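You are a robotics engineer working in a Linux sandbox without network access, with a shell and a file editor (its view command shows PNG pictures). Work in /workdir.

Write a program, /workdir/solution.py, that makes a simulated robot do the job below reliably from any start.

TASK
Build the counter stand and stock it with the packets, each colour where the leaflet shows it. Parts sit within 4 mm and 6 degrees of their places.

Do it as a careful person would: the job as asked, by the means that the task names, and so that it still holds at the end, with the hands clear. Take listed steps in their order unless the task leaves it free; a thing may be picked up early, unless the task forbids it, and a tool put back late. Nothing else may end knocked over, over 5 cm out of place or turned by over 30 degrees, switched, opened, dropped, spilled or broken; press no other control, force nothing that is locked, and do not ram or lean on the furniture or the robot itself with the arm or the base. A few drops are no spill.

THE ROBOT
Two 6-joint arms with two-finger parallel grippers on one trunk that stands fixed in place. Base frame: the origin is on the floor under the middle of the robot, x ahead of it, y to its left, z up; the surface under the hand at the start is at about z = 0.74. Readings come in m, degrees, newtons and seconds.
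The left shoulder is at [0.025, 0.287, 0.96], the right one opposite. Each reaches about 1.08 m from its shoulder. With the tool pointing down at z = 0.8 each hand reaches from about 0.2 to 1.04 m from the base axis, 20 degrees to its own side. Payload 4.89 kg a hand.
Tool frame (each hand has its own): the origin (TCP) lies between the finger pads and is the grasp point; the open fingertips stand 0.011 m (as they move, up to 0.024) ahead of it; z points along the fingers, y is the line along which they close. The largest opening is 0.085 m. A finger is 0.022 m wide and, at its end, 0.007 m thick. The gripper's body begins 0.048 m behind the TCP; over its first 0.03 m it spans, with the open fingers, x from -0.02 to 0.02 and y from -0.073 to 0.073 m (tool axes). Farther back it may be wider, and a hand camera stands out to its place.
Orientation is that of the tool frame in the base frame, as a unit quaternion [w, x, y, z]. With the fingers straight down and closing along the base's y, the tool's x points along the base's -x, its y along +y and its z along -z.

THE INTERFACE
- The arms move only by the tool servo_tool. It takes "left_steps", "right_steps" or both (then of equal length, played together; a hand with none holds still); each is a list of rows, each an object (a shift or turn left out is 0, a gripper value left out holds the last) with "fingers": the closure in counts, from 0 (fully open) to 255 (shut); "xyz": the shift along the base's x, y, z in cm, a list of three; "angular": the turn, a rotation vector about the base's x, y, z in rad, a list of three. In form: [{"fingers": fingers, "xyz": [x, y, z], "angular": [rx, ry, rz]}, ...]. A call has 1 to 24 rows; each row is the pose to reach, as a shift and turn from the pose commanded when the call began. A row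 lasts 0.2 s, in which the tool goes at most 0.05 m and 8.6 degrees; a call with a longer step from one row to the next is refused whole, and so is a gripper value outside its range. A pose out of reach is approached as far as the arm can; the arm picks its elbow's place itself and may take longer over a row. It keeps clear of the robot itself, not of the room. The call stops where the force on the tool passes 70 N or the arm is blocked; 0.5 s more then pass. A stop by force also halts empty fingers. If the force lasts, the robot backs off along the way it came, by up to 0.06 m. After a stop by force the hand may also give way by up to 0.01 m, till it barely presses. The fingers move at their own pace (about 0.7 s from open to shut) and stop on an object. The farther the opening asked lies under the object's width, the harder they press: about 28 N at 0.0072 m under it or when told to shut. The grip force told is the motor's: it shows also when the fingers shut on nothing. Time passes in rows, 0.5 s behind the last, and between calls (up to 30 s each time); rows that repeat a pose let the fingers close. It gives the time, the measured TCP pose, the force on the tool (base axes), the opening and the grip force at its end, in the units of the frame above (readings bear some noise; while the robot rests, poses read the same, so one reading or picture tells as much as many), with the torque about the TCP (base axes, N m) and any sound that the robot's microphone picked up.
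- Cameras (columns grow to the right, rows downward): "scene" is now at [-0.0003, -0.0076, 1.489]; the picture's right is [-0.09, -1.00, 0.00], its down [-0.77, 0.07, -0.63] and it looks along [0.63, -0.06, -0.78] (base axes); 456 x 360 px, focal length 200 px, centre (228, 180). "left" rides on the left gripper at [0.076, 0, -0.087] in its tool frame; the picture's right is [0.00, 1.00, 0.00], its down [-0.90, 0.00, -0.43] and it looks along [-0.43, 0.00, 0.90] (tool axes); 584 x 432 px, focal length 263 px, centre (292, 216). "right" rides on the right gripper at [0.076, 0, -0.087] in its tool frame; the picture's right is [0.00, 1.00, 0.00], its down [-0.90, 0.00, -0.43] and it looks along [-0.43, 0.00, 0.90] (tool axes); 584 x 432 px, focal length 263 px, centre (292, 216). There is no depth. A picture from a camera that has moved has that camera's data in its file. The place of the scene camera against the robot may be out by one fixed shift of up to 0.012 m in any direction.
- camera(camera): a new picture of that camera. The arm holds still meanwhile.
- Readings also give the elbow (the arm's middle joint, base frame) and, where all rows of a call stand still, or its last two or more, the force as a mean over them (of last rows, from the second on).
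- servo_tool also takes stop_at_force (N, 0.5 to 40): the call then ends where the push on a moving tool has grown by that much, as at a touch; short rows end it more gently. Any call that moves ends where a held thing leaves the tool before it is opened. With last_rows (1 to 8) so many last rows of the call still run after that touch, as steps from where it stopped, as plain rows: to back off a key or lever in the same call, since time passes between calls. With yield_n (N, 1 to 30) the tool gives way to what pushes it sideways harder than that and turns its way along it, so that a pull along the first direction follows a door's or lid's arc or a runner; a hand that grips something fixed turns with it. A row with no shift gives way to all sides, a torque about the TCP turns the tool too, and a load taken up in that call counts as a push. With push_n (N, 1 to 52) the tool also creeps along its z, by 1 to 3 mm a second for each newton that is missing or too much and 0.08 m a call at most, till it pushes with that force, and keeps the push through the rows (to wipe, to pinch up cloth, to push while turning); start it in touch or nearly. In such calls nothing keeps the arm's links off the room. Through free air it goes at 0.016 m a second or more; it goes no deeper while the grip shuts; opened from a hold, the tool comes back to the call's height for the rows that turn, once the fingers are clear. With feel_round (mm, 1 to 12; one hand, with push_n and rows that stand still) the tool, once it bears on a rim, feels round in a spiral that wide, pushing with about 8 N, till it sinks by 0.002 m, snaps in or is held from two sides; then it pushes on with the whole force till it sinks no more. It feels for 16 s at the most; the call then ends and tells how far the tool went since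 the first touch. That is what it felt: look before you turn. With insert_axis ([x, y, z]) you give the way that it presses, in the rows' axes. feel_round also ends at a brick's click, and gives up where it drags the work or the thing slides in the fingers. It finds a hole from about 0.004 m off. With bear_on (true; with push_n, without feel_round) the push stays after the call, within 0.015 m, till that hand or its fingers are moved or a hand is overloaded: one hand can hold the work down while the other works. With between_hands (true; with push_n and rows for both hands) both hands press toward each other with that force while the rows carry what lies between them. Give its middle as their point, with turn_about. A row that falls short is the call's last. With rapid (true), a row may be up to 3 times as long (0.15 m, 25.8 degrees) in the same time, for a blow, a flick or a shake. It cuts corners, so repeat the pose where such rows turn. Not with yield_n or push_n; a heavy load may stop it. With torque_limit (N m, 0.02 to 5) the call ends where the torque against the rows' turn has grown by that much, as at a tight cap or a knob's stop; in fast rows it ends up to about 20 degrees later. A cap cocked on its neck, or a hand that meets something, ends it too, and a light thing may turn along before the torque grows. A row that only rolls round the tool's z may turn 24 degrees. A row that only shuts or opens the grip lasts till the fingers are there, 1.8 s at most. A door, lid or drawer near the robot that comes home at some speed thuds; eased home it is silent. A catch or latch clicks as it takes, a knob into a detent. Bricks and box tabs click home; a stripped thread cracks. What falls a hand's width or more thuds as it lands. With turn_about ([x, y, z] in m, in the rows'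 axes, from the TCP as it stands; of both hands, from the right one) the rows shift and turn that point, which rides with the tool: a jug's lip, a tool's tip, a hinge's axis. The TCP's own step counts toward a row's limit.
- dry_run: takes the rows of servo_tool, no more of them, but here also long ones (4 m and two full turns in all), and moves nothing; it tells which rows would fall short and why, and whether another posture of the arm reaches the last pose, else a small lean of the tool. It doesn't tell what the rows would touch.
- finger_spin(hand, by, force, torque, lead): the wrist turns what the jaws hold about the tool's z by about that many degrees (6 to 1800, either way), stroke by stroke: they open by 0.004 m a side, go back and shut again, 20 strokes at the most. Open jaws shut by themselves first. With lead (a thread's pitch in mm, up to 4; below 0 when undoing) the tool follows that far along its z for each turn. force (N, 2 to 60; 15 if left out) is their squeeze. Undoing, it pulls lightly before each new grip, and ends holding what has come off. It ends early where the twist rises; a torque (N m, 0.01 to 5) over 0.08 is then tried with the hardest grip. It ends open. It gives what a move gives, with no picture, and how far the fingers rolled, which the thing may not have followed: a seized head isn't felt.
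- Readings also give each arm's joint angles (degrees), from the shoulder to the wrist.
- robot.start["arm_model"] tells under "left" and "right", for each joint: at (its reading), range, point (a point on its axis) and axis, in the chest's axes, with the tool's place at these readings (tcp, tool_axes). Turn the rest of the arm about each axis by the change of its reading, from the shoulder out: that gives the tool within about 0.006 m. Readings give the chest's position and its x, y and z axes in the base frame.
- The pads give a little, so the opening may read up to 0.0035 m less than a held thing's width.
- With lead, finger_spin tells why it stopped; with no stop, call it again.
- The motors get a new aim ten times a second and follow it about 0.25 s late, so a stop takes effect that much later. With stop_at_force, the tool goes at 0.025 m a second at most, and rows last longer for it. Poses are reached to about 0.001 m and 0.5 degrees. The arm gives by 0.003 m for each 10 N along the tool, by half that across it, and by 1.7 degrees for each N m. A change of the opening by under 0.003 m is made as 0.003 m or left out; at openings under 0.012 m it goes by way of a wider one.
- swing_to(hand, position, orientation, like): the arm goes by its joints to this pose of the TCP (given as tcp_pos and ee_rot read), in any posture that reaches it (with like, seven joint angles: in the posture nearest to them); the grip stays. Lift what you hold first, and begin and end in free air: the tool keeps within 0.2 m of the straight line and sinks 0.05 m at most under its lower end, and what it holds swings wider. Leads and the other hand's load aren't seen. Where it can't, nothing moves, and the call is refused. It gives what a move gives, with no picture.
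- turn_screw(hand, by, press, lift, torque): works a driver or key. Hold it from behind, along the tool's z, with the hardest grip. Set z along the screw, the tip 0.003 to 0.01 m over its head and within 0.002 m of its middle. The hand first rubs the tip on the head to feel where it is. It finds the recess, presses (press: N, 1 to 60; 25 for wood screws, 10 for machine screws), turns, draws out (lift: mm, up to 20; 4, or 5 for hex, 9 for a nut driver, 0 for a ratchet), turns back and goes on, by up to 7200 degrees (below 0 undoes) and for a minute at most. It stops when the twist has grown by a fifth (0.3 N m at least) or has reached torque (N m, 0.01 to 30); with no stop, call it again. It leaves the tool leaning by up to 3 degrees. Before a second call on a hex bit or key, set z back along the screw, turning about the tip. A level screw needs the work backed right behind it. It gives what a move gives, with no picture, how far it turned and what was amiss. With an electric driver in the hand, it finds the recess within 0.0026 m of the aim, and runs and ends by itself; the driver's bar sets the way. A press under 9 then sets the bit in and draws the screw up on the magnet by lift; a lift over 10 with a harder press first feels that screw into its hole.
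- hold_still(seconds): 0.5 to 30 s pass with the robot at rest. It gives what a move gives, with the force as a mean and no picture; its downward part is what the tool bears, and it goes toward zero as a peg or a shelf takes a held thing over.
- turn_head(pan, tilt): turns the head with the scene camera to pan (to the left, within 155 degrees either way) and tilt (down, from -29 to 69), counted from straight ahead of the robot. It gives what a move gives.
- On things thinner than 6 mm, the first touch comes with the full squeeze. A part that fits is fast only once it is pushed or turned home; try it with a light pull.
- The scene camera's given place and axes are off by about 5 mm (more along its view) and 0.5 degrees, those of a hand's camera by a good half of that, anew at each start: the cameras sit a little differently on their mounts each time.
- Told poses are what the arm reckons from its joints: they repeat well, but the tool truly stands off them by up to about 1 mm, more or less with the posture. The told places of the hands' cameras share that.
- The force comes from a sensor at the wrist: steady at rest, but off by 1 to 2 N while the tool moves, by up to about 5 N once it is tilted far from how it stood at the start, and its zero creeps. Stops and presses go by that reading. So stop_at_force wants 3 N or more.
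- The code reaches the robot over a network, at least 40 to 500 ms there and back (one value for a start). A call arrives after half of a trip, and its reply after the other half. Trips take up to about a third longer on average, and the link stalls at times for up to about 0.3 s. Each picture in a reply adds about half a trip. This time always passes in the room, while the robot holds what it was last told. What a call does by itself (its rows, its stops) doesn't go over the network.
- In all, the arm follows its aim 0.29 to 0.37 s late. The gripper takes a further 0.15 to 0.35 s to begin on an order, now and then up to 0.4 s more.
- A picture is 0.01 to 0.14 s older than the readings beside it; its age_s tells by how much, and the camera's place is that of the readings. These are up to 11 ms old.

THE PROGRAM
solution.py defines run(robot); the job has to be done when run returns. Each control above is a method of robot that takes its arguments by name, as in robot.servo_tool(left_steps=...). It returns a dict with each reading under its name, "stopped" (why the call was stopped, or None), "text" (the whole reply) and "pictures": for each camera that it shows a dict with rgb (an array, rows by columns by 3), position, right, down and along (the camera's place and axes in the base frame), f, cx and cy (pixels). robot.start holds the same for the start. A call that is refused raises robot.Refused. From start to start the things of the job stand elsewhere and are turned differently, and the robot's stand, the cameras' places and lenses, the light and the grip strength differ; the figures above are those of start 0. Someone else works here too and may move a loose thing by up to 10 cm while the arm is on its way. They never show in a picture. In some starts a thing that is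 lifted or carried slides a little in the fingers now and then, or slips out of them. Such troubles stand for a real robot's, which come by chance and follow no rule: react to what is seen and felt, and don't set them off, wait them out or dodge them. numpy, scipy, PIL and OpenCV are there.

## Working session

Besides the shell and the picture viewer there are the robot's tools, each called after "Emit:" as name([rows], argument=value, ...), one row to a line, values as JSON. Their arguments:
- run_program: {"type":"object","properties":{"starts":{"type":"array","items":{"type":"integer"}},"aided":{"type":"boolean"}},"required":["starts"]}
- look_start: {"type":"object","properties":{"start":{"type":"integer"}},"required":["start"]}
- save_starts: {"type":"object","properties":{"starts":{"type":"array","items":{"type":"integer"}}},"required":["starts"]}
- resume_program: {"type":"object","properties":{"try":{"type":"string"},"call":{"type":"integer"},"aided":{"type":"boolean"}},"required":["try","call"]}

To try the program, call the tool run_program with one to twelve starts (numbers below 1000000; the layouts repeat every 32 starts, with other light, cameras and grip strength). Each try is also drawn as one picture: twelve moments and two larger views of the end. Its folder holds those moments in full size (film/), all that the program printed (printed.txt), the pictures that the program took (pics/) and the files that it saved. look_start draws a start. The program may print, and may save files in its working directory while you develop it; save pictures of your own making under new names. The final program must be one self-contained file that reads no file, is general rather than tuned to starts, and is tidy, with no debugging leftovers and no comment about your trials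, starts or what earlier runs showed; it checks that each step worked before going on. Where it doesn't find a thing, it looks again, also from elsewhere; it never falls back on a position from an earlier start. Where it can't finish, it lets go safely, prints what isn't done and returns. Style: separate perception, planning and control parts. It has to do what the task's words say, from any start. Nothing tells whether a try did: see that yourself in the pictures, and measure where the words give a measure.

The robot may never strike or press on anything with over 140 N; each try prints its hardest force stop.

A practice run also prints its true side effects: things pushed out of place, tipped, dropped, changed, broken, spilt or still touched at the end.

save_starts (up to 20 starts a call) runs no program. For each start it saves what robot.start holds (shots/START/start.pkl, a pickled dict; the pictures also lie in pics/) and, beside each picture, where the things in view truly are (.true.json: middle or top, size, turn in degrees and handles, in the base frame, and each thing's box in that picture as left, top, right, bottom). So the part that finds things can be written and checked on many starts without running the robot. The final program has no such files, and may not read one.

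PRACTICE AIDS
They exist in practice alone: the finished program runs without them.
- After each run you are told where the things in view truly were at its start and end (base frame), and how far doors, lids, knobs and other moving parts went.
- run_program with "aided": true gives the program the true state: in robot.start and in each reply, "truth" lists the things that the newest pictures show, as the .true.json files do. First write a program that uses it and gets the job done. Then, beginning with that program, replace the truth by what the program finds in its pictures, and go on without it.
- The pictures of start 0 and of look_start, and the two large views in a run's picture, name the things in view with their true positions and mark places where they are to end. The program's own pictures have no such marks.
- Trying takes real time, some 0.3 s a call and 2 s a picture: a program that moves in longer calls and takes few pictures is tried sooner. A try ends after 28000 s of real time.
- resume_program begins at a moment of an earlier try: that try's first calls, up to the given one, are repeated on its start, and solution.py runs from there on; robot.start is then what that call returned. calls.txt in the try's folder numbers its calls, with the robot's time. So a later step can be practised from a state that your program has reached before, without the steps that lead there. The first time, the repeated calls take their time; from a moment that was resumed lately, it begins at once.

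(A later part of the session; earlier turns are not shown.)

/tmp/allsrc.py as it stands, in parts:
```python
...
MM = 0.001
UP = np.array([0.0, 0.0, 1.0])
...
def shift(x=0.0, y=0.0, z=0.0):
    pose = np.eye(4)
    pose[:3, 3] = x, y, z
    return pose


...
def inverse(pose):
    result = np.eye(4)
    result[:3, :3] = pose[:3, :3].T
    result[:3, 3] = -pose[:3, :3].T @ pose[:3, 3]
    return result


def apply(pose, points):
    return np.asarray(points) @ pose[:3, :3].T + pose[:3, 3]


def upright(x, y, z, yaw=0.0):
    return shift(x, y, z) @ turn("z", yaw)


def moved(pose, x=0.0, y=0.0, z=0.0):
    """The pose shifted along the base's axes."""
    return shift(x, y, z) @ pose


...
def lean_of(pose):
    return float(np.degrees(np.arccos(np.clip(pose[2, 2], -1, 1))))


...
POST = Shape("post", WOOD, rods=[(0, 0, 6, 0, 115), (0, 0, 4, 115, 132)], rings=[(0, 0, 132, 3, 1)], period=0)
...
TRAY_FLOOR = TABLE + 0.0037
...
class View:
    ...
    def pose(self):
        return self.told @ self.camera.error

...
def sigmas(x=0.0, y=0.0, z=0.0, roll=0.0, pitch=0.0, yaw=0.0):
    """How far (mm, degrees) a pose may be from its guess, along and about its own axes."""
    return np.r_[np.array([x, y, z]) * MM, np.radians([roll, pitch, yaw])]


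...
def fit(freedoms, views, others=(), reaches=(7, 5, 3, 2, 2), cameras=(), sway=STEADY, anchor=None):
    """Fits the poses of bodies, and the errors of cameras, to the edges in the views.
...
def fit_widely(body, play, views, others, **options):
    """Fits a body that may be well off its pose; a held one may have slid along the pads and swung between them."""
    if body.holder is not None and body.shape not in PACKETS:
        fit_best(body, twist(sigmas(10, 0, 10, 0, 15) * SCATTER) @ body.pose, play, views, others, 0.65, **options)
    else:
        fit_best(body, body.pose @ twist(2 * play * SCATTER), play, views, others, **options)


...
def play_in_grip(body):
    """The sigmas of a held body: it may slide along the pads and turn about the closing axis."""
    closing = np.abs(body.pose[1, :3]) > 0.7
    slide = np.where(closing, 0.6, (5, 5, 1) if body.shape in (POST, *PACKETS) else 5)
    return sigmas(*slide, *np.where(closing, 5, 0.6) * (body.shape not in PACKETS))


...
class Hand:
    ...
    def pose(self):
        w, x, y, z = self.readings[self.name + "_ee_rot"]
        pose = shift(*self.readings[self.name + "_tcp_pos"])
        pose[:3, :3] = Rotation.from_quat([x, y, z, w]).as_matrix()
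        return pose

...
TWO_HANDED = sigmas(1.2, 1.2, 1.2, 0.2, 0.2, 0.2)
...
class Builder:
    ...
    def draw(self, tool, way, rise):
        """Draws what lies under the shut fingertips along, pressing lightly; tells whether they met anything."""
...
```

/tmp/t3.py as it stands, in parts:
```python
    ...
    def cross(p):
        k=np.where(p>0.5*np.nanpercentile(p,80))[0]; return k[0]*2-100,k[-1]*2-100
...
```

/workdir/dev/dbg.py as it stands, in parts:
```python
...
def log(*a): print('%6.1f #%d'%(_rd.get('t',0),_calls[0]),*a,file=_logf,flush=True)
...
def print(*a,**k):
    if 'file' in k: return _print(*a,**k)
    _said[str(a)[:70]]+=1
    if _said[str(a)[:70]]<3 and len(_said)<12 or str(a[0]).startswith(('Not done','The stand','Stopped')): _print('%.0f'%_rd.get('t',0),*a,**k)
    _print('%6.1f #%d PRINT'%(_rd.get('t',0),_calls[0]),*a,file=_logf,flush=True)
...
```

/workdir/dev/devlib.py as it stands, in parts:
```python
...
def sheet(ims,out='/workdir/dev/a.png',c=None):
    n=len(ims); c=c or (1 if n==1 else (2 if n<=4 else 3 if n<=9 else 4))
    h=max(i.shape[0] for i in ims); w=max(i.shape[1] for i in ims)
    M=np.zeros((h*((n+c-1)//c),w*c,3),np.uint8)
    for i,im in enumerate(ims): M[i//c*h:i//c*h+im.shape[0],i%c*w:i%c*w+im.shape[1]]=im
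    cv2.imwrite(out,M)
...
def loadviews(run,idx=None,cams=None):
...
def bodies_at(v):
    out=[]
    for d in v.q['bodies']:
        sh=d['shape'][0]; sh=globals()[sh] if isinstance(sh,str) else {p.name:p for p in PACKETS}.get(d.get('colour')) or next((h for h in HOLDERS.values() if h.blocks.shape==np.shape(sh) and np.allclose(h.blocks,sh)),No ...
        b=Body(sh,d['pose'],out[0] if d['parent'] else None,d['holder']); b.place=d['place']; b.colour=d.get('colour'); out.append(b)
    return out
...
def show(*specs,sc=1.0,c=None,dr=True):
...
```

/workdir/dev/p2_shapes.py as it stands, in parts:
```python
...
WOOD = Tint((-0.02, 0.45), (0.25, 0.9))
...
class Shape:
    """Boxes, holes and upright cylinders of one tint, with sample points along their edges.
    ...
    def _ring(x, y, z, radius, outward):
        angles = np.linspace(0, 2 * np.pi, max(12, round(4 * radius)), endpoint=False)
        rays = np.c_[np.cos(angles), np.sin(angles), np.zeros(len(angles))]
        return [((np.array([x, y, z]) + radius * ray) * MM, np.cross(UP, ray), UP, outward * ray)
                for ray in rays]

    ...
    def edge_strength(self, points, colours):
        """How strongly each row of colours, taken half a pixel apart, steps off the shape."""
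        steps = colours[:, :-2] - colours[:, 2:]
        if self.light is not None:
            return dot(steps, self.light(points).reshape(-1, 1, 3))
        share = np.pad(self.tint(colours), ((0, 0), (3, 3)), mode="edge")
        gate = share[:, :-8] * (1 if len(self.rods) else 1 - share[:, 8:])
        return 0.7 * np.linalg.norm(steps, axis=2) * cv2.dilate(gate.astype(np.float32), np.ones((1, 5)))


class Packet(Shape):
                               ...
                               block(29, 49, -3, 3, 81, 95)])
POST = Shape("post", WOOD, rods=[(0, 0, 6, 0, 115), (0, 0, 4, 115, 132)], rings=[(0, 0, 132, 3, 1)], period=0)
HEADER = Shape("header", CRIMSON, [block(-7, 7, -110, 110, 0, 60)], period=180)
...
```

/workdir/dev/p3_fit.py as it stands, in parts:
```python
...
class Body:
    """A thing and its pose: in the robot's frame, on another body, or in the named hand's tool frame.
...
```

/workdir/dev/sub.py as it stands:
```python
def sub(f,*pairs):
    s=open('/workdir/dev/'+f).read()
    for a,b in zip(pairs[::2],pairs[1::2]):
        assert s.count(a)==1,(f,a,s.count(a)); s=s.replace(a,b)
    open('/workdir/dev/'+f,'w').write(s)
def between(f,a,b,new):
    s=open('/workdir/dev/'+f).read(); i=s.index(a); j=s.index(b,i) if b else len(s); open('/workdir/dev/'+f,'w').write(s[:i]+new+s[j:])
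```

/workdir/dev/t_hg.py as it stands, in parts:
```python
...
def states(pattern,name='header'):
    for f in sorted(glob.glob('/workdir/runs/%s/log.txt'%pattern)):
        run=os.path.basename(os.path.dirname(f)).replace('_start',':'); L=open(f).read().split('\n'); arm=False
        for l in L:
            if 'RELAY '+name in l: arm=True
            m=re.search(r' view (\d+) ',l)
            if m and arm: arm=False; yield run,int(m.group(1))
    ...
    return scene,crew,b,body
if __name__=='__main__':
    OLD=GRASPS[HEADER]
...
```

```bash
cd /workdir; for s in 5101 5114; do echo == $s; n=$(grep -n "FILL right post" runs/039_start$s/log.txt | head -1 | cut -d: -f1); sed -n "$n,$((n+62))p" runs/039_start$s/log.txt | grep -vE "^ *[0-9.]+ #[0-9]+ +(base|side|shelf) " | cut -c1-185; done
```

```text
== 5101
 286.4 #138 FILL right post
 286.4 #138 GRIP_SERVES right post
 286.4 #138 FETCH right post
 286.4 #138 EXAMINE post
 291.6 #139   L 16 f 0  (701.9 296.1 967.0 yaw -0.2 lean 20.9) d [-0.34 -0.25  0.28] F [-0.2  0.   0.6] w 85.1 g 0.0
 291.6 #140    view 51 left
 296.5 #141   L 16 f 0  (760.2 326.8 974.1 yaw -90.2 lean 10.7) d [ 0.15 -0.19 -0.36] F [0.2 0.  0.7] w 85.1 g 0.0
 296.5 #142    view 52 left
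 296.5 #142    wide [51, 52] 0.0s post  (760.3 296.7 739.1 yaw -0.0 lean 0.3) by [ 0.29 -0.25 -4.6  -0.26 -0.14 -0.  ] seen 147 m 0.94
 296.5 #142    fit [51, 52] 0.0s
 296.5 #142        post  (760.3 296.7 739.1 yaw -0.0 lean 0.3) by [-0.04 -0.04 -0.   -0.01  0.02  0.  ] seen 148 m 0.92
 296.5 #142 TAKE 
 298.9 #143   L 5 f 159  (760.1 300.0 914.1 yaw -90.3 lean 30.2) d [ 0.16  0.42 -0.72] F [0.1 0.3 1.5] w 32.0 g 0.0
 298.9 #144    view 53 left
 298.9 #144    fit [53] 0.0s
 298.9 #144        post  (760.1 295.8 739.1 yaw -0.0 lean 0.3) by [-0.17 -0.89 -0.    0.01 -0.01 -0.  ] seen 43 m 0.79
 300.7 #145   L 2 f None  (760.0 298.1 915.5 yaw -90.3 lean 30.3) d [ 0.25 -0.57  0.68] F [0.1 0.6 1.3] w 32.0 g 0.1
 304.5 #146   L 14 f None {'stop_at_force': 5} (759.0 298.2 853.2 yaw -89.7 lean 30.3) d [-0.88 -0.47  0.05] F [ 0.3 -0.1  1.1] M [0.02, 0.06, -0.02] w 32.0 g 0.0
 306.2 #147   L 1 f 255  (759.0 298.2 853.3 yaw -89.7 lean 30.3) d [-0.88 -0.47  0.15] F [ 0.5 -0.3  1.7] w 12.0 g 41.9
 308.4 #148   L 6 f None  (759.4 298.3 893.5 yaw -89.7 lean 30.3) d [-0.48 -0.37  0.35] F [0.4 0.1 0.9] w 12.0 g 41.6
 308.4 #148 LINE_UP  
 308.4 #149    view 54 left
 308.4 #149    wide [54] 0.5s post left (76.5 -0.3 73.5 yaw -90.0 lean 55.1) by [-0.3  31.89 12.14 25.15  0.09  0.01] seen 51 m 0.88
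 308.4 #149    fit [54] 0.1s
 308.4 #149        post left (76.3 -0.4 73.6 yaw -90.1 lean 55.4) by [-0.09 -0.17  0.16  0.27  0.06  0.  ] seen 49 m 0.86
 308.4 #149 WITHDRAW left
 312.9 #150   L 13 f None  (758.8 298.8 1002.9 yaw -89.7 lean 30.3) d [-0.89  0.28 -0.39] F [0.7 0.4 0.8] w 12.0 g 42.1
 312.9 #150 GOAL_FOR 
 312.9 #150 CAN_SET 
 312.9 #150   !! goal_for Setback('the post has slid too far in the fingers')
 312.9 #150   !! line_up Setback('the post has slid too far in the fingers')
 312.9 #150   !! fill Setback('the post has slid too far in the fingers')
 312.9 #150 PRINT right post: the post has slid too far in the fingers
 312.9 #150 RECOVER
 312.9 #150 PARK right
 316.2 #151   R 12 f None  (439.8 -490.2 1040.1 yaw 0.1 lean 0.2) d [-0.2 -0.2  0.1] F [-0.4  0.7  0.3] w 85.1 g 0.1
 316.2 #151 WITHDRAW left
 316.2 #151 FILL right post
 316.2 #151 GRIP_SERVES right post
 316.2 #151 CAN_SET 
 316.2 #151 CAN_SET 
 316.2 #151 LINE_UP  
 316.2 #152    view 55 left
 316.2 #152    wide [55] 0.0s post left (53.5 -0.0 100.8 yaw -90.0 lean 31.1) by [-0.03 -1.73 -0.    1.07 -0.17  0.  ] seen 68 m 0.88
 316.2 #152    fit [55] 0.1s
 316.2 #152        post left (53.2 0.0 101.0 yaw -89.9 lean 30.9) by [ 0.04 -0.35  0.   -0.2  -0.06  0.  ] seen 67 m 0.87
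 316.2 #152 WITHDRAW left
 316.2 #152 GOAL_FOR 
 316.2 #152 CAN_SET 
 316.2 #152 HALTING_HEIGHT  
 321.4 #153   L 18 f None  (773.5 -206.7 994.3 yaw -32.2 lean 30.8) d [-0.08 -0.28  0.24] F [-0.3  0.3  1. ] w 12.0 g 42.1
 322.7 #154   L 2 f None  (773.6 -206.6 994.4 yaw -32.2 lean 31.1) d [ 0.02 -0.18  0.34] F [-0.1  0.7  1. ] w 12.0 g 41.9
 327.5 #155   R 19 f 0  (806.2 -313.7 957.6 yaw 105.0 lean 38.0) d [-0.42  0.13 -0.57] F [ 0.8 -0.4  0. ] w 85.1 g 0.1
 327.5 #156    view 56 left
 327.5 #157    view 57 right
 327.5 #157    wide [56, 57] 0.0s post left (52.7 -0.1 98.4 yaw -89.9 lean 31.5) by [-0.06  0.93  2.51  0.62 -0.25  0.  ] seen 121 m 0.89
 327.5 #157    fit [56, 57] 0.2s
 327.5 #157        post left (55.0 -0.0 96.2 yaw -89.9 lean 31.2) by [ 0.02  3.08  0.64 -0.34 -0.09  0.  ] seen 120 m 0.88
== 5114
 301.5 #147 FILL right post
 301.5 #147 GRIP_SERVES right post
 301.5 #147 FETCH right post
 301.5 #147 EXAMINE post
 306.8 #148   L 16 f 0  (797.8 385.7 966.4 yaw 0.2 lean 20.7) d [-0.38  0.69 -0.32] F [-0.7 -0.9 -0.4] w 85.1 g 0.1
 306.8 #149    view 51 left
 311.5 #150   L 16 f 0  (855.8 415.6 974.5 yaw -90.1 lean 11.0) d [-0.18 -0.05  0.04] F [-0.9  0.7 -0.6] w 85.1 g 0.1
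 311.5 #151    view 52 left
 311.5 #151    wide [51, 52] 0.0s post  (856.1 385.0 739.5 yaw -0.0 lean 0.5) by [ 0.12 -0.63 -4.23 -0.43 -0.16  0.  ] seen 141 m 0.93
 311.5 #151    fit [51, 52] 0.0s
 311.5 #151        post  (856.1 385.0 739.5 yaw -0.0 lean 0.5) by [-0.   -0.03 -0.01 -0.01 -0.    0.  ] seen 141 m 0.92
 311.5 #151 TAKE 
 316.9 #152   L 20 f 159  (854.3 386.0 915.4 yaw 30.2 lean 14.9) d [-0.15  0.29  0.07] F [-0.2  0.5  0.3] w 32.3 g 0.0
 316.9 #153    view 53 left
 316.9 #153    fit [53] 0.0s
 316.9 #153        post  (859.4 386.8 739.5 yaw -0.0 lean 0.4) by [ 3.26  1.78  0.01 -0.    0.1   0.  ] seen 77 m 0.95
 318.7 #154   L 2 f None  (857.6 387.1 915.5 yaw 30.2 lean 14.9) d [-0.32 -0.33  0.16] F [-0.5  0.1  0.2] w 32.3 g 0.0
 322.8 #155   L 16 f None {'stop_at_force': 5} (858.5 387.3 843.4 yaw 30.2 lean 14.9) d [ 0.32  0.32 -0.61] F [-0.3  0.1  0.4] M [-0.05, -0.01, 0.01] w 32.3 g 0.0
 324.3 #156   L 1 f 255  (858.5 387.3 843.5 yaw 30.0 lean 14.9) d [ 0.32  0.32 -0.51] F [-0.5  0.1  1. ] w 11.9 g 38.4
 326.4 #157   L 6 f None  (858.2 387.2 884.1 yaw 30.2 lean 14.9) d [0.02 0.22 0.09] F [-0.6  0.2 -0.3] w 11.9 g 38.6
 326.4 #157 LINE_UP  
 326.4 #158    view 54 left
 326.4 #158    wide [54] 0.5s post left (20.9 0.9 122.2 yaw 30.0 lean 5.4) by [  8.42   5.94 -18.88   5.31  -8.03   0.05] seen 68 m 0.90
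 326.4 #158    fit [54] 0.0s
 326.4 #158        post left (21.6 0.9 122.1 yaw 30.0 lean 5.3) by [-0.58 -0.43 -0.    0.05 -0.13  0.  ] seen 70 m 0.90
 326.4 #158 WITHDRAW left
 329.2 #159   L 5 f None  (858.2 387.2 913.9 yaw 30.2 lean 14.9) d [ 0.01  0.13 -0.15] F [-0.3  0.  -0.3] w 11.9 g 38.8
 329.2 #159 GOAL_FOR 
 329.2 #159 CAN_SET 
 329.2 #159   !! goal_for Setback('the post has slid too far in the fingers')
 329.2 #159   !! line_up Setback('the post has slid too far in the fingers')
 329.2 #159   !! fill Setback('the post has slid too far in the fingers')
 329.2 #159 PRINT right post: the post has slid too far in the fingers
 329.2 #159 RECOVER
 329.2 #159 PARK right
 332.5 #160   R 12 f None  (439.1 -399.9 1040.1 yaw -0.2 lean 0.1) d [-0.9  0.1  0.1] F [ 0.2  0.4 -0.1] w 85.1 g 0.1
 332.5 #160 WITHDRAW left
 332.5 #160 FILL right post
 332.5 #160 GRIP_SERVES right post
 332.5 #160 CAN_SET 
 332.5 #160 CAN_SET 
 332.5 #160 CAN_SET 
 332.5 #160 CAN_SET 
 332.5 #160 CAN_SET 
 332.5 #160 CAN_SET 
 332.5 #160 CAN_SET 
 332.5 #160 CAN_SET 
 332.5 #160 CAN_SET 
 332.5 #160 CAN_SET 
 332.5 #160 CAN_SET 
 332.5 #160 CAN_SET 
 332.5 #160 SET_DOWN 
 332.5 #160 LINE_UP  
 332.5 #161    view 55 left
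 332.5 #161    wide [55] 0.5s post left (27.0 0.3 101.0 yaw 30.0 lean 14.8) by [-1.11 -0.31 -0.    0.26 -0.12 -0.  ] seen 63 m 0.75
 332.5 #161    fit [55] 0.0s
 332.5 #161        post left (27.3 0.3 100.9 yaw 30.0 lean 14.5) by [-0.32 -0.19 -0.    0.15 -0.23  0.  ] seen 63 m 0.75
 332.5 #161 WITHDRAW left
 332.5 #161 GOAL_FOR 
```

```bash
cd /workdir/dev; sed -n '/^def match_edges/,$p' p3_fit.py; python3 - <<'E'
exec(open('/workdir/dev/devlib.py').read())
show(('039:5101',[51,52,54,55]),('039:5114',[53,54,55,56]),sc=0.85,c=4)
E
```

```text
def match_edges(body, view, others, reach):
    """Looks across each edge sample, up to reach pixels, for the edge in the picture."""
    points, pixels, normals = visible_edges(body, view, others)
    if not len(points):
        return None
    offsets = np.arange(-reach - 1.5, reach + 1.51, 0.5)
    colours = view.sample(pixels[:, None, :] + offsets[None, :, None] * normals[:, None, :])
    fall = body.shape.edge_strength(points, colours)
    before, here, after = fall[:, :-2], fall[:, 1:-1], fall[:, 2:]
    places = offsets[2:-2]
    merit = np.where((here >= before) & (here > after), here, 0) / (1 + (places / reach) ** 2)
    best = merit.argmax(1)
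    rows = np.arange(len(points))
    a, b, c = before[rows, best], here[rows, best], after[rows, best]
    place = places[best] + 0.25 * (c - a) / np.maximum(2 * b - a - c, 1e-3)
    strength = np.where(merit[rows, best] > 0, b, 0)
    weights = np.clip((strength - 2.5) / 8.0, 0, 1)
    return EdgeMatch(points, normals, pixels + np.clip(place, -reach, reach)[:, None] * normals, weights)


def edge_errors(match, body, view):
    """Pixel errors across the edges, and how twists of the body, its parent and the camera change them."""
    to_camera = inverse(view.pose) @ body.pose_with(view.tools)
    local = apply(to_camera, match.points)
    errors = ((view.pixels(local) - match.targets) * match.normals).sum(1)
    depth = np.maximum(local[:, 2:], 0.01)
    slope = view.focal / depth * np.c_[match.normals, -(match.normals * local[:, :2]).sum(1) / depth[:, 0]]
    own = slope @ to_camera[:3, :3]
    above = own @ body.pose[:3, :3].T
    return errors, {body: np.c_[own, np.cross(match.points, own)],
                    body.parent: np.c_[above, np.cross(apply(body.pose, match.points), above)],
                    view.camera: -np.c_[slope, np.cross(local, slope)]}


def sigmas(x=0.0, y=0.0, z=0.0, roll=0.0, pitch=0.0, yaw=0.0):
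    """How far (mm, degrees) a pose may be from its guess, along and about its own axes."""
    return np.r_[np.array([x, y, z]) * MM, np.radians([roll, pitch, yaw])]


ROUGH = sigmas(2.5, 2.5, 2.5, 0.4, 0.4, 0.4)
STEADY = sigmas(0.4, 0.4, 0.4, 0.08, 0.08, 0.08)
SCATTER = np.random.default_rng(0).normal(size=(40, 6))


def fit(freedoms, views, others=(), reaches=(7, 5, 3, 2, 2), cameras=(), sway=STEADY, anchor=None):
    """Fits the poses of bodies, and the errors of cameras, to the edges in the views.

    freedoms maps each body to its sigmas; sway is how far the told pose of each view but the
    anchor may be out. Each body is left with the count of its samples in view and the share
    of them that met an edge.
    """
    bodies = list(freedoms)
    everything = bodies + [other for other in others if other not in freedoms]
    column = {thing: slice(6 * i, 6 * i + 6) for i, thing in enumerate(bodies + list(cameras) + list(views))}
    prior = np.concatenate([freedoms[body] for body in bodies] + [sigmas(3, 3, 3, 0.5, 0.5, 0.5)] * len(cameras)
                           + [sway * (view is not anchor) for view in views])
    stiffness = 1 / np.maximum(prior, 1e-8) ** 2
    start = {body: body.pose for body in bodies} | {camera: camera.error for camera in cameras}
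    told = {view: view.told for view in views}
    state = np.zeros(len(prior))
    for reach in reaches:
        matches = [(body, view, match_edges(body, view, everything, reach)) for view in views for body in bodies]
        for _ in range(3):
            normal, slope = np.diag(stiffness), stiffness * state
            tally = {body: np.zeros(2) for body in bodies}
            for body, view, match in (entry for entry in matches if entry[2] is not None):
                errors, changes = edge_errors(match, body, view)
                changes[view] = changes[view.camera]
                things = [thing for thing in changes if thing in column]
                places = np.r_[tuple(column[thing] for thing in things)]
                rows = np.hstack([changes[thing] for thing in things])
                weights = match.weights / (1 + (errors / (0.25 * reach)) ** 2)
                normal[np.ix_(places, places)] += rows.T @ (rows * weights[:, None])
                slope[places] += rows.T @ (errors * weights)
                tally[body] += len(errors), ((np.abs(errors) < 1.2) & (match.weights > 0.15)).sum()
            state = state - np.linalg.solve(normal, slope)
            for body in bodies:
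                body.pose = start[body] @ twist(state[column[body]])
            for camera in cameras:
                camera.error = start[camera] @ twist(state[column[camera]])
            for view in views:
                view.told = told[view] @ twist(state[column[view]])
    for view in views:
        view.told = told[view]
    for body in bodies:
        body.seen, body.matched = int(tally[body][0]), tally[body][1] / max(tally[body][0], 1)


def fit_best(body, guesses, play, views, others, least_match=0.0, **options):
    """Fits one body; if much of it meets no edge, again from the guesses, and keeps a clearly better outcome."""
    def outcome(pose):
        body.pose = pose
        fit({body: play}, views, others, **options)
        return body.merit, body.pose, body.seen, body.matched

    best = outcome(body.pose)
    if body.seen > 20 and body.matched < 0.8:
        rival = max(map(outcome, guesses), key=lambda result: result[0])
        if rival[0] > best[0] + 0.12 * best[2] and rival[3] > least_match:
            best = rival
    _, body.pose, body.seen, body.matched = best


def fit_widely(body, play, views, others, **options):
    """Fits a body that may be well off its pose; a held one may have slid along the pads and swung between them."""
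    if body.holder is not None and body.shape not in PACKETS:
        fit_best(body, twist(sigmas(10, 0, 10, 0, 15) * SCATTER) @ body.pose, play, views, others, 0.65, **options)
    else:
        fit_best(body, body.pose @ twist(2 * play * SCATTER), play, views, others, **options)


def fit_tumbled(body, views, others):
    """Fits a body whose pose is but roughly known, from guesses scattered about the best one so far."""
    middle = shift(*body.shape.middle)
    spans = (body.shape.skin - body.shape.middle).var(0)
    play = np.r_[1, 1, 1, 0.8 / np.sqrt(spans.sum() - spans)]
    for spread, scatter in ((0.012, SCATTER), (0.012, -SCATTER), (0.007, SCATTER)):
        guesses = body.pose @ middle @ twist(spread * play * scatter) @ inverse(middle)
        fit_best(body, guesses, 0.005 * play, views, others, sway=ROUGH)


def play_in_grip(body):
    """The sigmas of a held body: it may slide along the pads and turn about the closing axis."""
    closing = np.abs(body.pose[1, :3]) > 0.7
    slide = np.where(closing, 0.6, (5, 5, 1) if body.shape in (POST, *PACKETS) else 5)
    return sigmas(*slide, *np.where(closing, 5, 0.6) * (body.shape not in PACKETS))


def play_at_rest(body):
    """The sigmas of a body that has been measured where it lies: it may be a little off sideways."""
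    vertical = np.abs(body.pose[2, :3]) > 0.7
    return sigmas(*np.where(vertical, 0.1, 2), *np.where(vertical, 1, 0.2) * (body.shape not in PACKETS))


def play_in_seat(body):
    """The sigmas of a body that has just been let go in its place."""
    if body.shape in PACKETS:
        return sigmas(3, 3, 3)
    return sigmas(1, 1, 1.5, 1, 1, 1 if body.shape.period else 0)
```

View /workdir/dev/a.png

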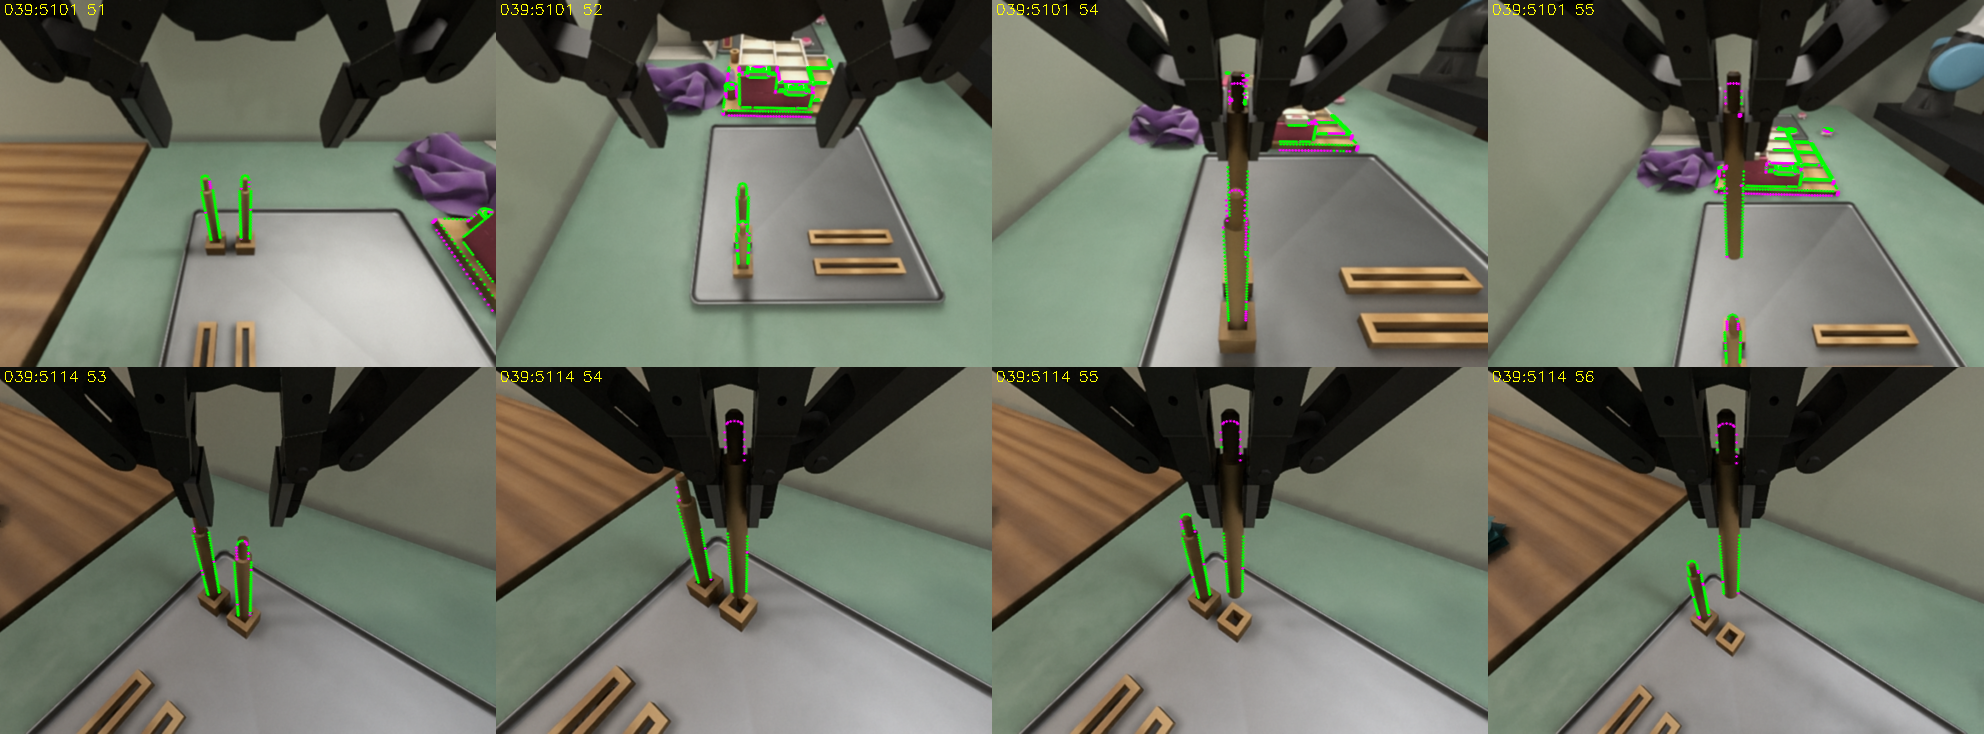

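```bash
cd /workdir/dev; sed -n '1,/^def match_edges/p' p3_fit.py | sed -n '20,140p'; cat > t_pz.py <<'E'
exec(open('/workdir/dev/devlib.py').read())
import re
def rest_cases(pattern):
    for f in sorted(glob.glob('/workdir/runs/%s/log.txt'%pattern)):
        run=os.path.basename(os.path.dirname(f)).replace('_start',':')
        for l in open(f):
            m=re.search(r'wide (\[[\d, ]+\]) \S+ post  \((\S+) (\S+) (\S+) yaw \S+ lean (\S+)\)',l)
            if m and float(m.group(5))<5 and float(m.group(4))<750: yield run,eval(m.group(1)),np.array([float(m.group(k)) for k in (2,3,4)])/1000
if __name__=='__main__':
    z=np.array([c[2][2] for c in rest_cases('03*')])*1000-743.7
    print(len(z),np.percentile(z,[0,5,25,50,75,95,100]))
E
python3 t_pz.py
```

```text
        back = corners(0.011, (half, half + 0.013), [tip - 0.007])
        root = corners(0.011, (half, half + 0.013), [tip - 0.036])
        joint = corners(0.014, (half + 0.002, half + 0.032), (tip - 0.046, tip - 0.052))
        links = (corners(0.019, (half, half + 0.012), [tip - 0.052]) + corners(0.019, (0.006, 0.02), [-0.076])
                 + corners(0.016, [0.064 + 0.12 * opening], [-0.06 - 0.33 * opening]))
        hulls += [end + back + root, root + joint, joint + links]
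    return [np.array(corners) for corners in hulls]


@cache
def gripper_spheres(opening):
    """Rows of x, y, z and radius that fill the gripper and its camera."""
    half, tip = opening / 2 / MM, tip_of(opening) / MM
    knuckle, crank = np.array([half + 22, tip - 53]), np.array([56 + 0.12 * half, -63 - 0.52 * half])
    finger = [(x, half + 3.5, tip - 3.5, 3.5) for x in (-7.8, 0, 7.8)]
    finger += [(x, half + 6.5, tip - back, 6.5) for x in (-5, 5) for back in (13, 23, 33)]
    finger += [(x, *spot) for x in (-5, 5) for spot in ((half + 9, tip - 46, 9), (*knuckle, 12))]
    finger += [(0, *(knuckle + share * (crank - knuckle)), 17) for share in (0.5, 1)]
    finger += [(x, half / 2 + 10, tip / 2 - 62, 10) for x in (-10, 10)] + [(0, 12, -68, 20), (0, 22, -90, 24)]
    body = [(0, 0, z, 41) for z in (-130, -170, -210)]
    body += [(85, 0, -98, 24), (55, 0, -114, 12), (-43, 0, -96, 22), (-43, 0, -110, 22)]
    return np.concatenate([finger, np.array(finger) * [1, -1, 1, 1], body]) * MM


# =====================================================================================
# Perception, first part: pictures, and fitting the parts' edges to them.
# =====================================================================================

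MOUNT = shift(0.0763, 0, -0.0866) @ turn("y", -25.49) @ turn("z", 90)


class Camera:
    """A camera, how it truly sits against the place that the robot tells, and its colour cast."""

    def __init__(self, name):
        self.name, self.error, self.gain = name, np.eye(4), None

    def balanced(self, image):
        """The image without the cast, which the first picture of the table top, the greenest wide area, tells."""
        if self.gain is None:
            both = np.stack(hues(cv2.blur(image, (7, 7))), -1)
            plausible = (np.abs(both - TABLE_HUES).max(-1) < 0.14) & (image[..., 1] > 60)
            greenness = (both[..., 1] - both[..., 0]) * plausible
            level = np.percentile(greenness, 97)
            if level < 0.16:
                return image
            red, yellow = TABLE_HUES - np.median(both[greenness > level - 0.07], axis=0)
            self.gain = np.exp([red, 0, -yellow]).astype(np.float32)
        return image * self.gain


class View:
    """One picture. From a hand, it comes with both tools' poses, its own opening and the other arm."""

    def __init__(self, camera, picture, tools=None, opening=None, other_arm=()):
        self.camera, self.tools = camera, dict(tools or {})
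        self.told = shift(*picture["position"])
        axes = np.array([picture["right"], picture["down"], picture["along"]]).T
        self.told[:3, :3] = Rotation.from_matrix(axes).as_matrix()
        self.focal, self.centre = picture["f"], np.array([picture["cx"], picture["cy"]]) - 0.5
        self.image = camera.balanced(cv2.GaussianBlur(picture["rgb"].astype(np.float32), (0, 0), 0.6))
        self.free = np.ones(self.image.shape[:2], np.uint8)
        self._tinted = {}
        if tools:
            tool = self.told @ inverse(MOUNT)
            tool[:3, 3] = tools[camera.name][:3, 3]
            self.tools[camera.name], self.told = tool, tool @ MOUNT
            self._mask_robot(tool, opening, other_arm)

    @property
    def pose(self):
        return self.told @ self.camera.error

    def pixels(self, local):
        return self.focal * local[..., :2] / np.maximum(local[..., 2:], 1e-3) + self.centre

    def project(self, points):
        return self.pixels(apply(inverse(self.pose), points))

    def sample(self, pixels):
        grid = np.asarray(pixels, np.float32)
        return cv2.remap(self.image, grid[..., 0], grid[..., 1], cv2.INTER_LINEAR)

    def tinted(self, tint):
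        if tint not in self._tinted:
            self._tinted[tint] = tint(self.image).astype(np.float32)
        return self._tinted[tint]

    def flattened(self, image, frame, cells, step, free=None):
        """The image laid on a grid in the frame's x-y plane (rows along x), and where it shows."""
        plane = (inverse(self.pose) @ frame)[:3][:, [1, 0, 3]] * [step, step, 1]
        lens = np.array([[self.focal, 0, self.centre[0]], [0, self.focal, self.centre[1]], [0, 0, 1]])
        flat, shown = (cv2.warpPerspective(picture, lens @ plane, (int(cells[1]), int(cells[0])),
                                           flags=cv2.INTER_LINEAR | cv2.WARP_INVERSE_MAP)
                       for picture in (image, self.free if free is None else free))
        depth = np.add.outer(plane[2, 1] * np.arange(cells[0]), plane[2, 0] * np.arange(cells[1]))
        return flat, (shown > 0) & (depth + plane[2, 2] > 0.03)

    def shows(self, pixels):
        columns, rows = np.round(np.clip(pixels, -9, 9999)).astype(int).T
        height, width = self.free.shape
        inside = (columns > 3) & (columns < width - 4) & (rows > 3) & (rows < height - 4)
        return inside & (self.free[rows.clip(0, height - 1), columns.clip(0, width - 1)] > 0)

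    def free_of(self, bodies):
        """The pixels that show neither the robot nor these bodies."""
        free = self.free.copy()
        for body in bodies:
            for corners in body.shape.blocks:
                self._blank(free, apply(body.pose_with(self.tools), lattice(*corners, 0.07)))
        return free

    def _blank(self, mask, points):
        local = apply(inverse(self.pose), points)
        pixels = self.pixels(local[local[:, 2] > 0])
        if len(pixels) > 2:
            cv2.fillConvexPoly(mask, cv2.convexHull(np.round(pixels.clip(-3e4, 3e4)).astype(np.int32)), 0)

    def _mask_robot(self, tool, opening, other_arm):
        for corners in gripper_hulls(opening):
            self._blank(self.free, apply(tool, corners))
90 [-7.2  -5.2  -4.4  -3.   -1.15  0.2   0.8 ]
```

```bash
cd /workdir/dev; sed -n '/^    def _mask_robot/,/^def match_edges/p' p3_fit.py; cat > t_pz2.py <<'E'
exec(open('/workdir/dev/t_pz.py').read().split("if __name__")[0])
C=list(rest_cases('03*')); C.sort(key=lambda c:c[2][2])
ims=[]
for run,idx,p in C[:3]+C[20:22]+C[-2:]:
    V,_=loadviews(run,idx)
    for i in idx[:2]:
        v=V[i]; b=Body(POST,upright(p[0],p[1],TRAY_FLOOR,0))
        im=draw(v,[b],8,crop=(apply(b.pose,(0,0,.12)),22),mask=False); cv2.putText(im,'%s %d %.1f'%(run,i,p[2]*1000),(3,14),0,.5,(0,255,255)); ims.append(im)
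sheet(ims,c=5)
E
python3 t_pz2.py
```

```text
    def _mask_robot(self, tool, opening, other_arm):
        for corners in gripper_hulls(opening):
            self._blank(self.free, apply(tool, corners))
        for *centre, radius in other_arm:
            local = apply(inverse(self.pose), centre)
            if local[2] > 0.4 * np.linalg.norm(local):
                size = self.focal * radius * np.linalg.norm(local) / local[2] ** 2
                cv2.circle(self.free, self.pixels(local).round().astype(int).tolist(), round(size), 0, -1)
        self.free = cv2.erode(self.free, np.ones((7, 7), np.uint8))


@dataclass(eq=False)
class Body:
    """A thing and its pose: in the robot's frame, on another body, or in the named hand's tool frame.

    Of a lost one, the pose is the last one known.
    """
    shape: Shape
    pose: np.ndarray
    parent: "Body" = None
    holder: str = None
    lost: bool = False
    seen: int = 0
    matched: float = 0.0

    def pose_with(self, tools):
        if self.holder is not None:
            return tools[self.holder] @ self.pose
        return self.pose if self.parent is None else self.parent.pose @ self.pose

    @property
    def merit(self):
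        """How much the last fit spoke for the pose."""
        return self.seen * (self.matched - 0.4)

    @property
    def lying(self):
        """The pose in the robot's frame, of a body that isn't held."""
        return self.pose_with({})

    @property
    def centre(self):
        return apply(self.lying, self.shape.middle)

    def free(self, tools=None):
        """Takes the body off its parent or out of its hand, where it is."""
        self.pose, self.parent, self.holder = self.pose_with(tools), None, None


def hidden(points, eye, bodies, tools):
    """Which points the bodies hide from the eye."""
    result = np.zeros(len(points), bool)
    for body in bodies if len(points) else ():
        to_body = inverse(body.pose_with(tools))
        start = apply(to_body, points)
        way = apply(to_body, eye) - start
        way = np.where(np.abs(way) < 1e-9, 1e-9, way)[:, None, :]
        low = (body.shape.opaque[:, 0] + 1e-4 - start[:, None, :]) / way
        high = (body.shape.opaque[:, 1] - 1e-4 - start[:, None, :]) / way
        enter, leave = np.minimum(low, high).max(2), np.maximum(low, high).min(2)
        result |= ((leave > enter) & (leave > 0.002) & (enter < 1)).any(1)
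    return result


@dataclass
class EdgeMatch:
    points: np.ndarray
    normals: np.ndarray
    targets: np.ndarray
    weights: np.ndarray


def visible_edges(body, view, others):
    """The body's edge samples in view: points, their pixels and the outward image normals.

    An outline doesn't show against a body of the same colour behind it.
    """
    pose = body.pose_with(view.tools)
    to_camera = inverse(view.pose) @ pose
    points, tangents, outward = body.shape.edges(inverse(to_camera)[:3, 3], pose[2, :3])
    local = apply(to_camera, points)
    pixels = view.pixels(local)
    along = view.pixels(apply(to_camera, points + MM * tangents)) - pixels
    away = view.pixels(apply(to_camera, points + MM * outward)) - pixels
    normals = unit(along[:, ::-1] * [1, -1])
    normals *= np.sign((normals * away).sum(1))[:, None]
    keep = (local[:, 2] > 0.03) & view.shows(pixels)
    keep &= np.linalg.norm(along, axis=1) > 0.25 * MM * view.focal / np.maximum(local[:, 2], 0.03)
    bodies = [body] + [other for other in others if other is not body]
    keep[keep] = ~hidden(apply(pose, points[keep]), view.pose[:3, 3], bodies, view.tools)
    if body.shape.tint is CRIMSON:
        alike, spots = [other for other in bodies[1:] if other.shape.tint is CRIMSON], apply(pose, points[keep])
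        keep[keep] = ~hidden(spots, 2 * spots - view.pose[:3, 3], alike, view.tools)
    return points[keep], pixels[keep], normals[keep]


def match_edges(body, view, others, reach):
```

View /workdir/dev/a.png

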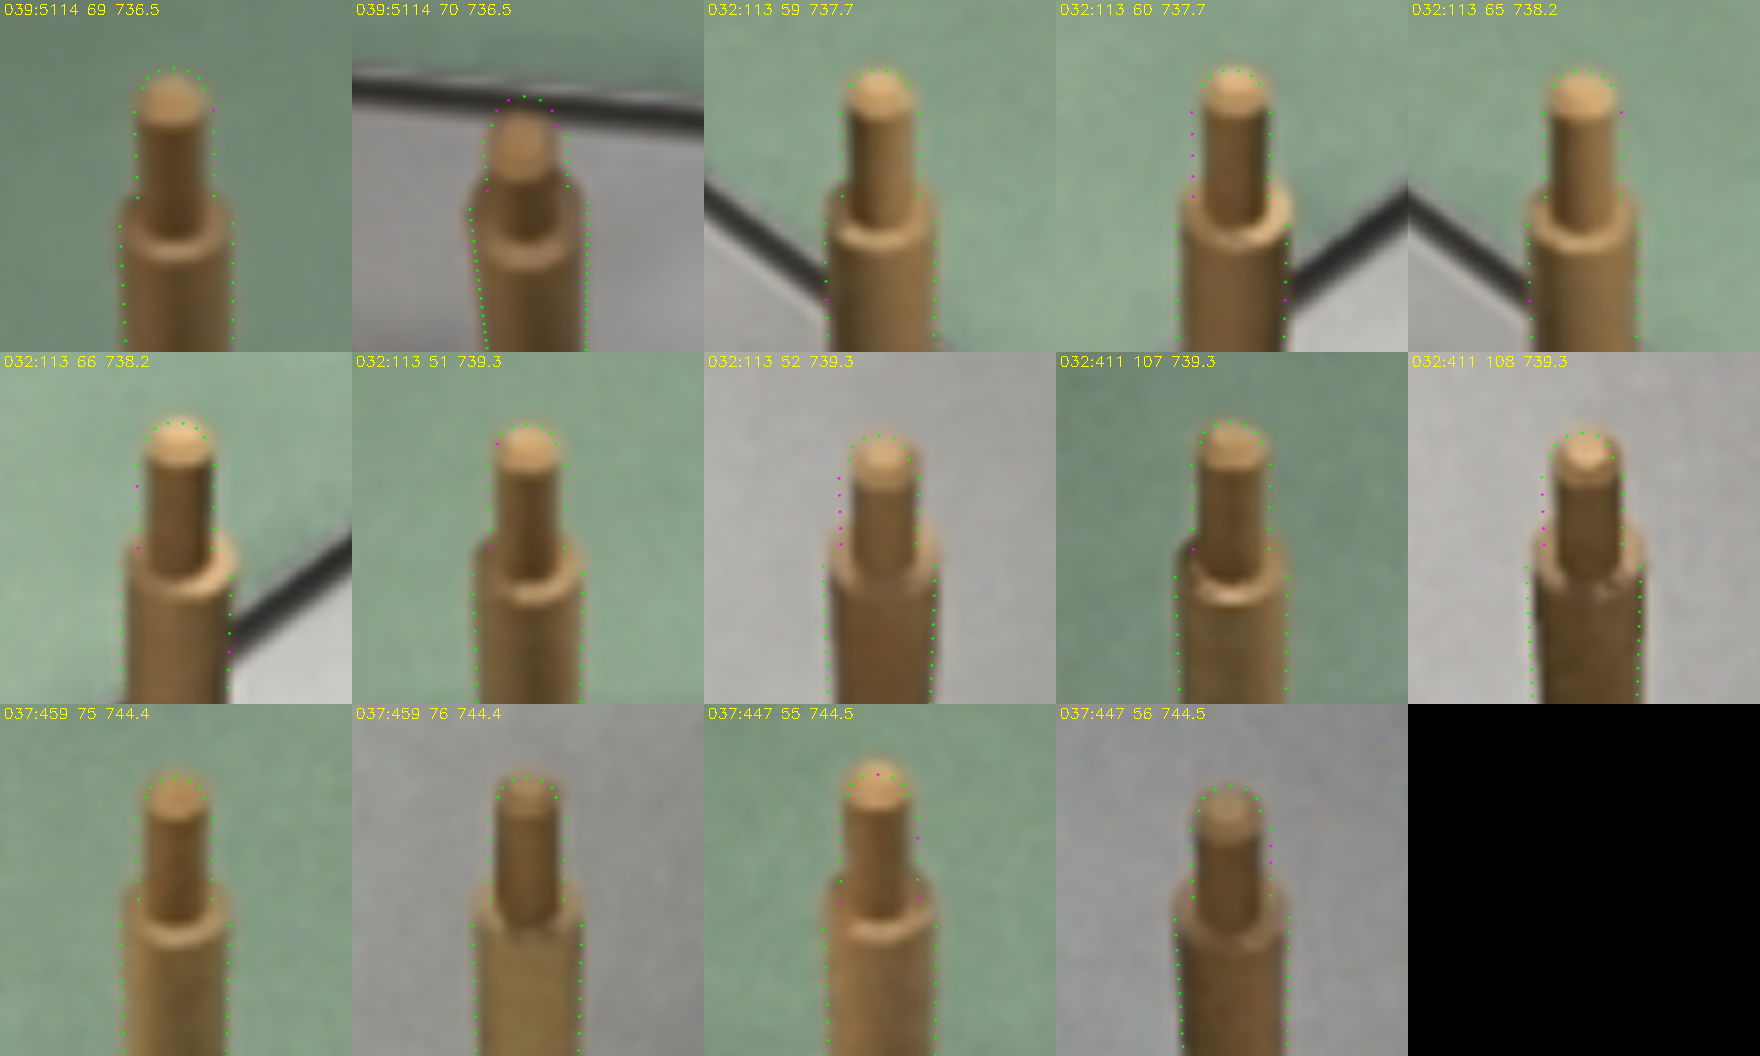

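```bash
cd /workdir/dev; cat > ed.py <<'E'
exec(open('/workdir/dev/sub.py').read())
sub('p2_shapes.py','''        share = np.pad(self.tint(colours), ((0, 0), (3, 3)), mode="edge")
        gate = share[:, :-8] * (1 if len(self.rods) else 1 - share[:, 8:])
        return 0.7 * np.linalg.norm(steps, axis=2) * cv2.dilate(gate.astype(np.float32), np.ones((1, 5)))

''','''        own, unwanted = (np.pad(share, ((0, 0), (3, 3)), mode="edge") for share in self.shares(points, colours))
        gate = own[:, :-8] * (1 - unwanted[:, 8:])
        return 0.7 * np.linalg.norm(steps, axis=2) * cv2.dilate(gate.astype(np.float32), np.ones((1, 5)))

    def shares(self, points, colours):
        """How well the colours suit the inner side of these edge samples, and how ill the outer side."""
        return [self.tint(colours)] * 2


class Dowel(Shape):
    """Its flanks may be seen against other wood, and its pin may be black in the shade of the fingers."""

    def shares(self, points, colours):
        heights = points[:, 2:]
        shaded = np.clip((50 - colours.max(-1)) / 15, 0, 1) * (heights > self.rods[1, 3])
        share = np.maximum(self.tint(colours), shaded)
        return share, share * ((heights < MM / 2) | (heights > self.bounds[1, 2] - MM / 2))

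''','''        return [((np.array([x, y, z]) + radius * ray) * MM, np.cross(UP, ray), UP, outward * ray)
                for ray in rays]''','''        return [((np.array([x, y, z]) + radius * ray) * MM, np.cross(UP, ray), UP if z > 0 else -UP, outward * ray)
                for ray in rays]''',
'''POST = Shape("post", WOOD, rods=[(0, 0, 6, 0, 115), (0, 0, 4, 115, 132)], rings=[(0, 0, 132, 3, 1)], period=0)''',
'''POST = Dowel("post", WOOD, rods=[(0, 0, 6, 0, 115), (0, 0, 3.8, 115, 132)],
             rings=[(0, 0, 0, 5.5, 1), (0, 0, 132, 3, 1)], period=0)''')
E
python3 ed.py; cat > t_pz3.py <<'E'
exec(open('/workdir/dev/t_pz.py').read().split("if __name__")[0])
def grip_cases(pattern):
    for f in sorted(glob.glob('/workdir/runs/%s/log.txt'%pattern)):
        run=os.path.basename(os.path.dirname(f)).replace('_start',':'); z=None; first=None
        for l in open(f):
            m=re.search(r'fit \[',l)
            m=re.search(r'   post  \((\S+) (\S+) (\S+) yaw \S+ lean (\S+)\)',l)
            if m and float(m.group(1))>300: z=float(m.group(3)) if float(m.group(4))<5 and float(m.group(3))<750 else None; first=None; seq=[]
            m=re.search(r'wide (\[[\d, ]+\]) \S+ post (left|right)',l)
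            if m and z:
                idx=eval(m.group(1)); seq.append(idx)
                if len(seq)==2 and len(seq[0])==1 and len(idx)==2: yield run,seq[0],idx,743.7-z
if __name__=='__main__':
  mode=sys.argv[1]
  if mode=='rest':
    out=[]
    for run,idx,p in rest_cases(sys.argv[2]):
        V,_=loadviews(run,idx); views=list(V.values()); B=bodies_at(views[-1])
        b=min((x for x in B if x.shape is POST and x.parent is None),key=lambda x:np.linalg.norm(x.pose[:2,3]-p[:2]))
        b.pose=moved(b.pose,z=TRAY_FLOOR-b.pose[2,3])
        fit_widely(b,sigmas(4,4,3,1.5,1.5,1.5),views,[x for x in B if x is not b and x.holder is None])
        out.append(((b.pose[2,3]-TRAY_FLOOR)*1000,b.matched,lean_of(b.pose)))
    for k in range(3): print(len(out),np.percentile(np.array(out)[:,k],[0,5,25,50,75,95,100]))
  else:
    R=[]
    for run,one,two,dz in grip_cases(sys.argv[2]):
        V,_=loadviews(run,one+two); res=[]
        g0=next(x for x in bodies_at(V[one[0]]) if x.holder).pose@shift(z=dz*MM)
        for idx in (one,two):
            views=[V[i] for i in idx]; B=bodies_at(views[0]); b=next(x for x in B if x.holder); b.pose=g0
            o=dict(reaches=(9,7,5,3,2,2),sway=TWO_HANDED,anchor=views[0])
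            fit_widely(b,play_in_grip(b),views,B,**o); fit({b:play_in_grip(b)},views,B,**o)
            res.append((b.pose,b.matched,b.seen))
        e=[np.r_[np.linalg.norm((inverse(a)@c)[:2,3])*1000,(inverse(a)@c)[2,3]*1000,lean_of(inverse(a)@c)] for a,c in ((g0,res[0][0]),(g0,res[1][0]),(res[1][0],res[0][0]))]
        R.append(np.r_[np.abs(e).ravel(),res[0][1],res[1][1]])
        if e[2][0]>8 or e[1][0]>4 or abs(e[1][1])>4: print(run,one,two,*e,'%.2f/%d %.2f/%d'%(*res[0][1:],*res[1][1:]),flush=True)
    R=np.array(R); print(len(R))
    for q in (5,50,90,100): print(q,np.percentile(R,q,axis=0))
E
(SRC=bak28/ python3 t_pz3.py grip '0[23]*' > /tmp/o1.txt &  python3 t_pz3.py rest '0[23]*' > /tmp/o2.txt; python3 t_pz3.py grip '0[23]*' >> /tmp/o2.txt; wait); cat /tmp/o1.txt; echo; cat /tmp/o2.txt
```

```text
022:102 [61] [62, 63] [ 3.45 -0.64  1.84] [60.67 -6.1  30.16] [46.74 33.47 28.34] 0.87/70 0.90/105
022:103 [65] [66, 67] [ 0.61 -0.13  0.85] [4.39 0.07 3.75] [4.68 0.11 2.91] 0.89/62 0.92/100
031:402 [64] [65, 66] [2.13 0.01 1.8 ] [4.78 0.   0.55] [2.66 0.03 1.38] 1.00/48 0.97/103
031:403 [54] [55, 56] [ 11.32 -18.93   9.37] [0.48 0.37 0.34] [ 10.74 -19.36   9.09] 0.85/78 0.91/111
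039:5110 [68] [69, 70] [ 10.23 -17.94   8.62] [ 0.75 -0.01  1.2 ] [ 10.59 -18.16   7.46] 0.84/76 0.98/103
107
5 [0.23 0.   0.2  0.19 0.   0.1  0.23 0.   0.16 0.81 0.88]
50 [0.95 0.01 0.7  0.78 0.01 0.4  1.2  0.11 0.77 0.9  0.94]
90 [ 4.76 17.21  5.43  2.58  0.51  0.92  5.51 17.28  5.63  0.97  0.97]
100 [11.32 18.93  9.37 60.67  6.1  30.16 46.74 33.47 28.34  1.    1.  ]

167 [-3.96 -2.43 -0.21  0.11  0.39  0.68  0.95]
167 [0.85 0.93 0.97 0.98 0.99 1.   1.  ]
167 [0.01 0.04 0.1  0.18 0.28 0.86 1.1 ]
021:75 [75] [76, 77] [ 10.55 -18.77   9.24] [0.1  0.79 0.72] [ 10.8  -19.44   9.87] 0.89/66 0.96/105
021:97 [86] [87, 88] [ 0.57 -0.77  0.07] [4.92 0.6  2.94] [ 5.39 -1.1   2.92] 0.82/51 0.91/123
022:102 [61] [62, 63] [ 2.22 -0.89  3.5 ] [49.24 13.24 28.54] [51.94 12.18 32.03] 0.89/80 0.93/108
022:103 [65] [66, 67] [ 0.64 -0.17  0.76] [ 4.94 -0.4   3.8 ] [5.43 0.6  3.05] 0.85/72 0.92/107
026:136 [64] [65, 66] [ 11.69 -18.65   8.33] [ 1.09 -0.18  0.26] [ 10.71 -18.46   8.39] 0.90/69 0.95/132
035:5003 [64] [65, 66] [ 11.5  -18.69   9.69] [0.45 0.56 0.47] [ 11.9  -19.27   9.58] 0.90/69 0.94/125
039:5110 [68] [69, 70] [ 10.35 -18.81   9.91] [1.07 0.18 1.2 ] [ 11.02 -19.22   8.72] 0.82/77 0.98/125
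107
5 [0.16 0.02 0.15 0.17 0.08 0.14 0.16 0.1  0.13 0.76 0.91]
50 [0.72 0.47 0.54 0.61 0.36 0.35 0.73 0.76 0.51 0.87 0.97]
90 [2.64 1.06 3.24 2.6  0.83 0.79 2.03 1.24 3.14 0.94 0.99]
100 [11.69 18.81  9.91 49.24 13.24 28.54 51.94 19.44 32.03  1.    1.  ]
```

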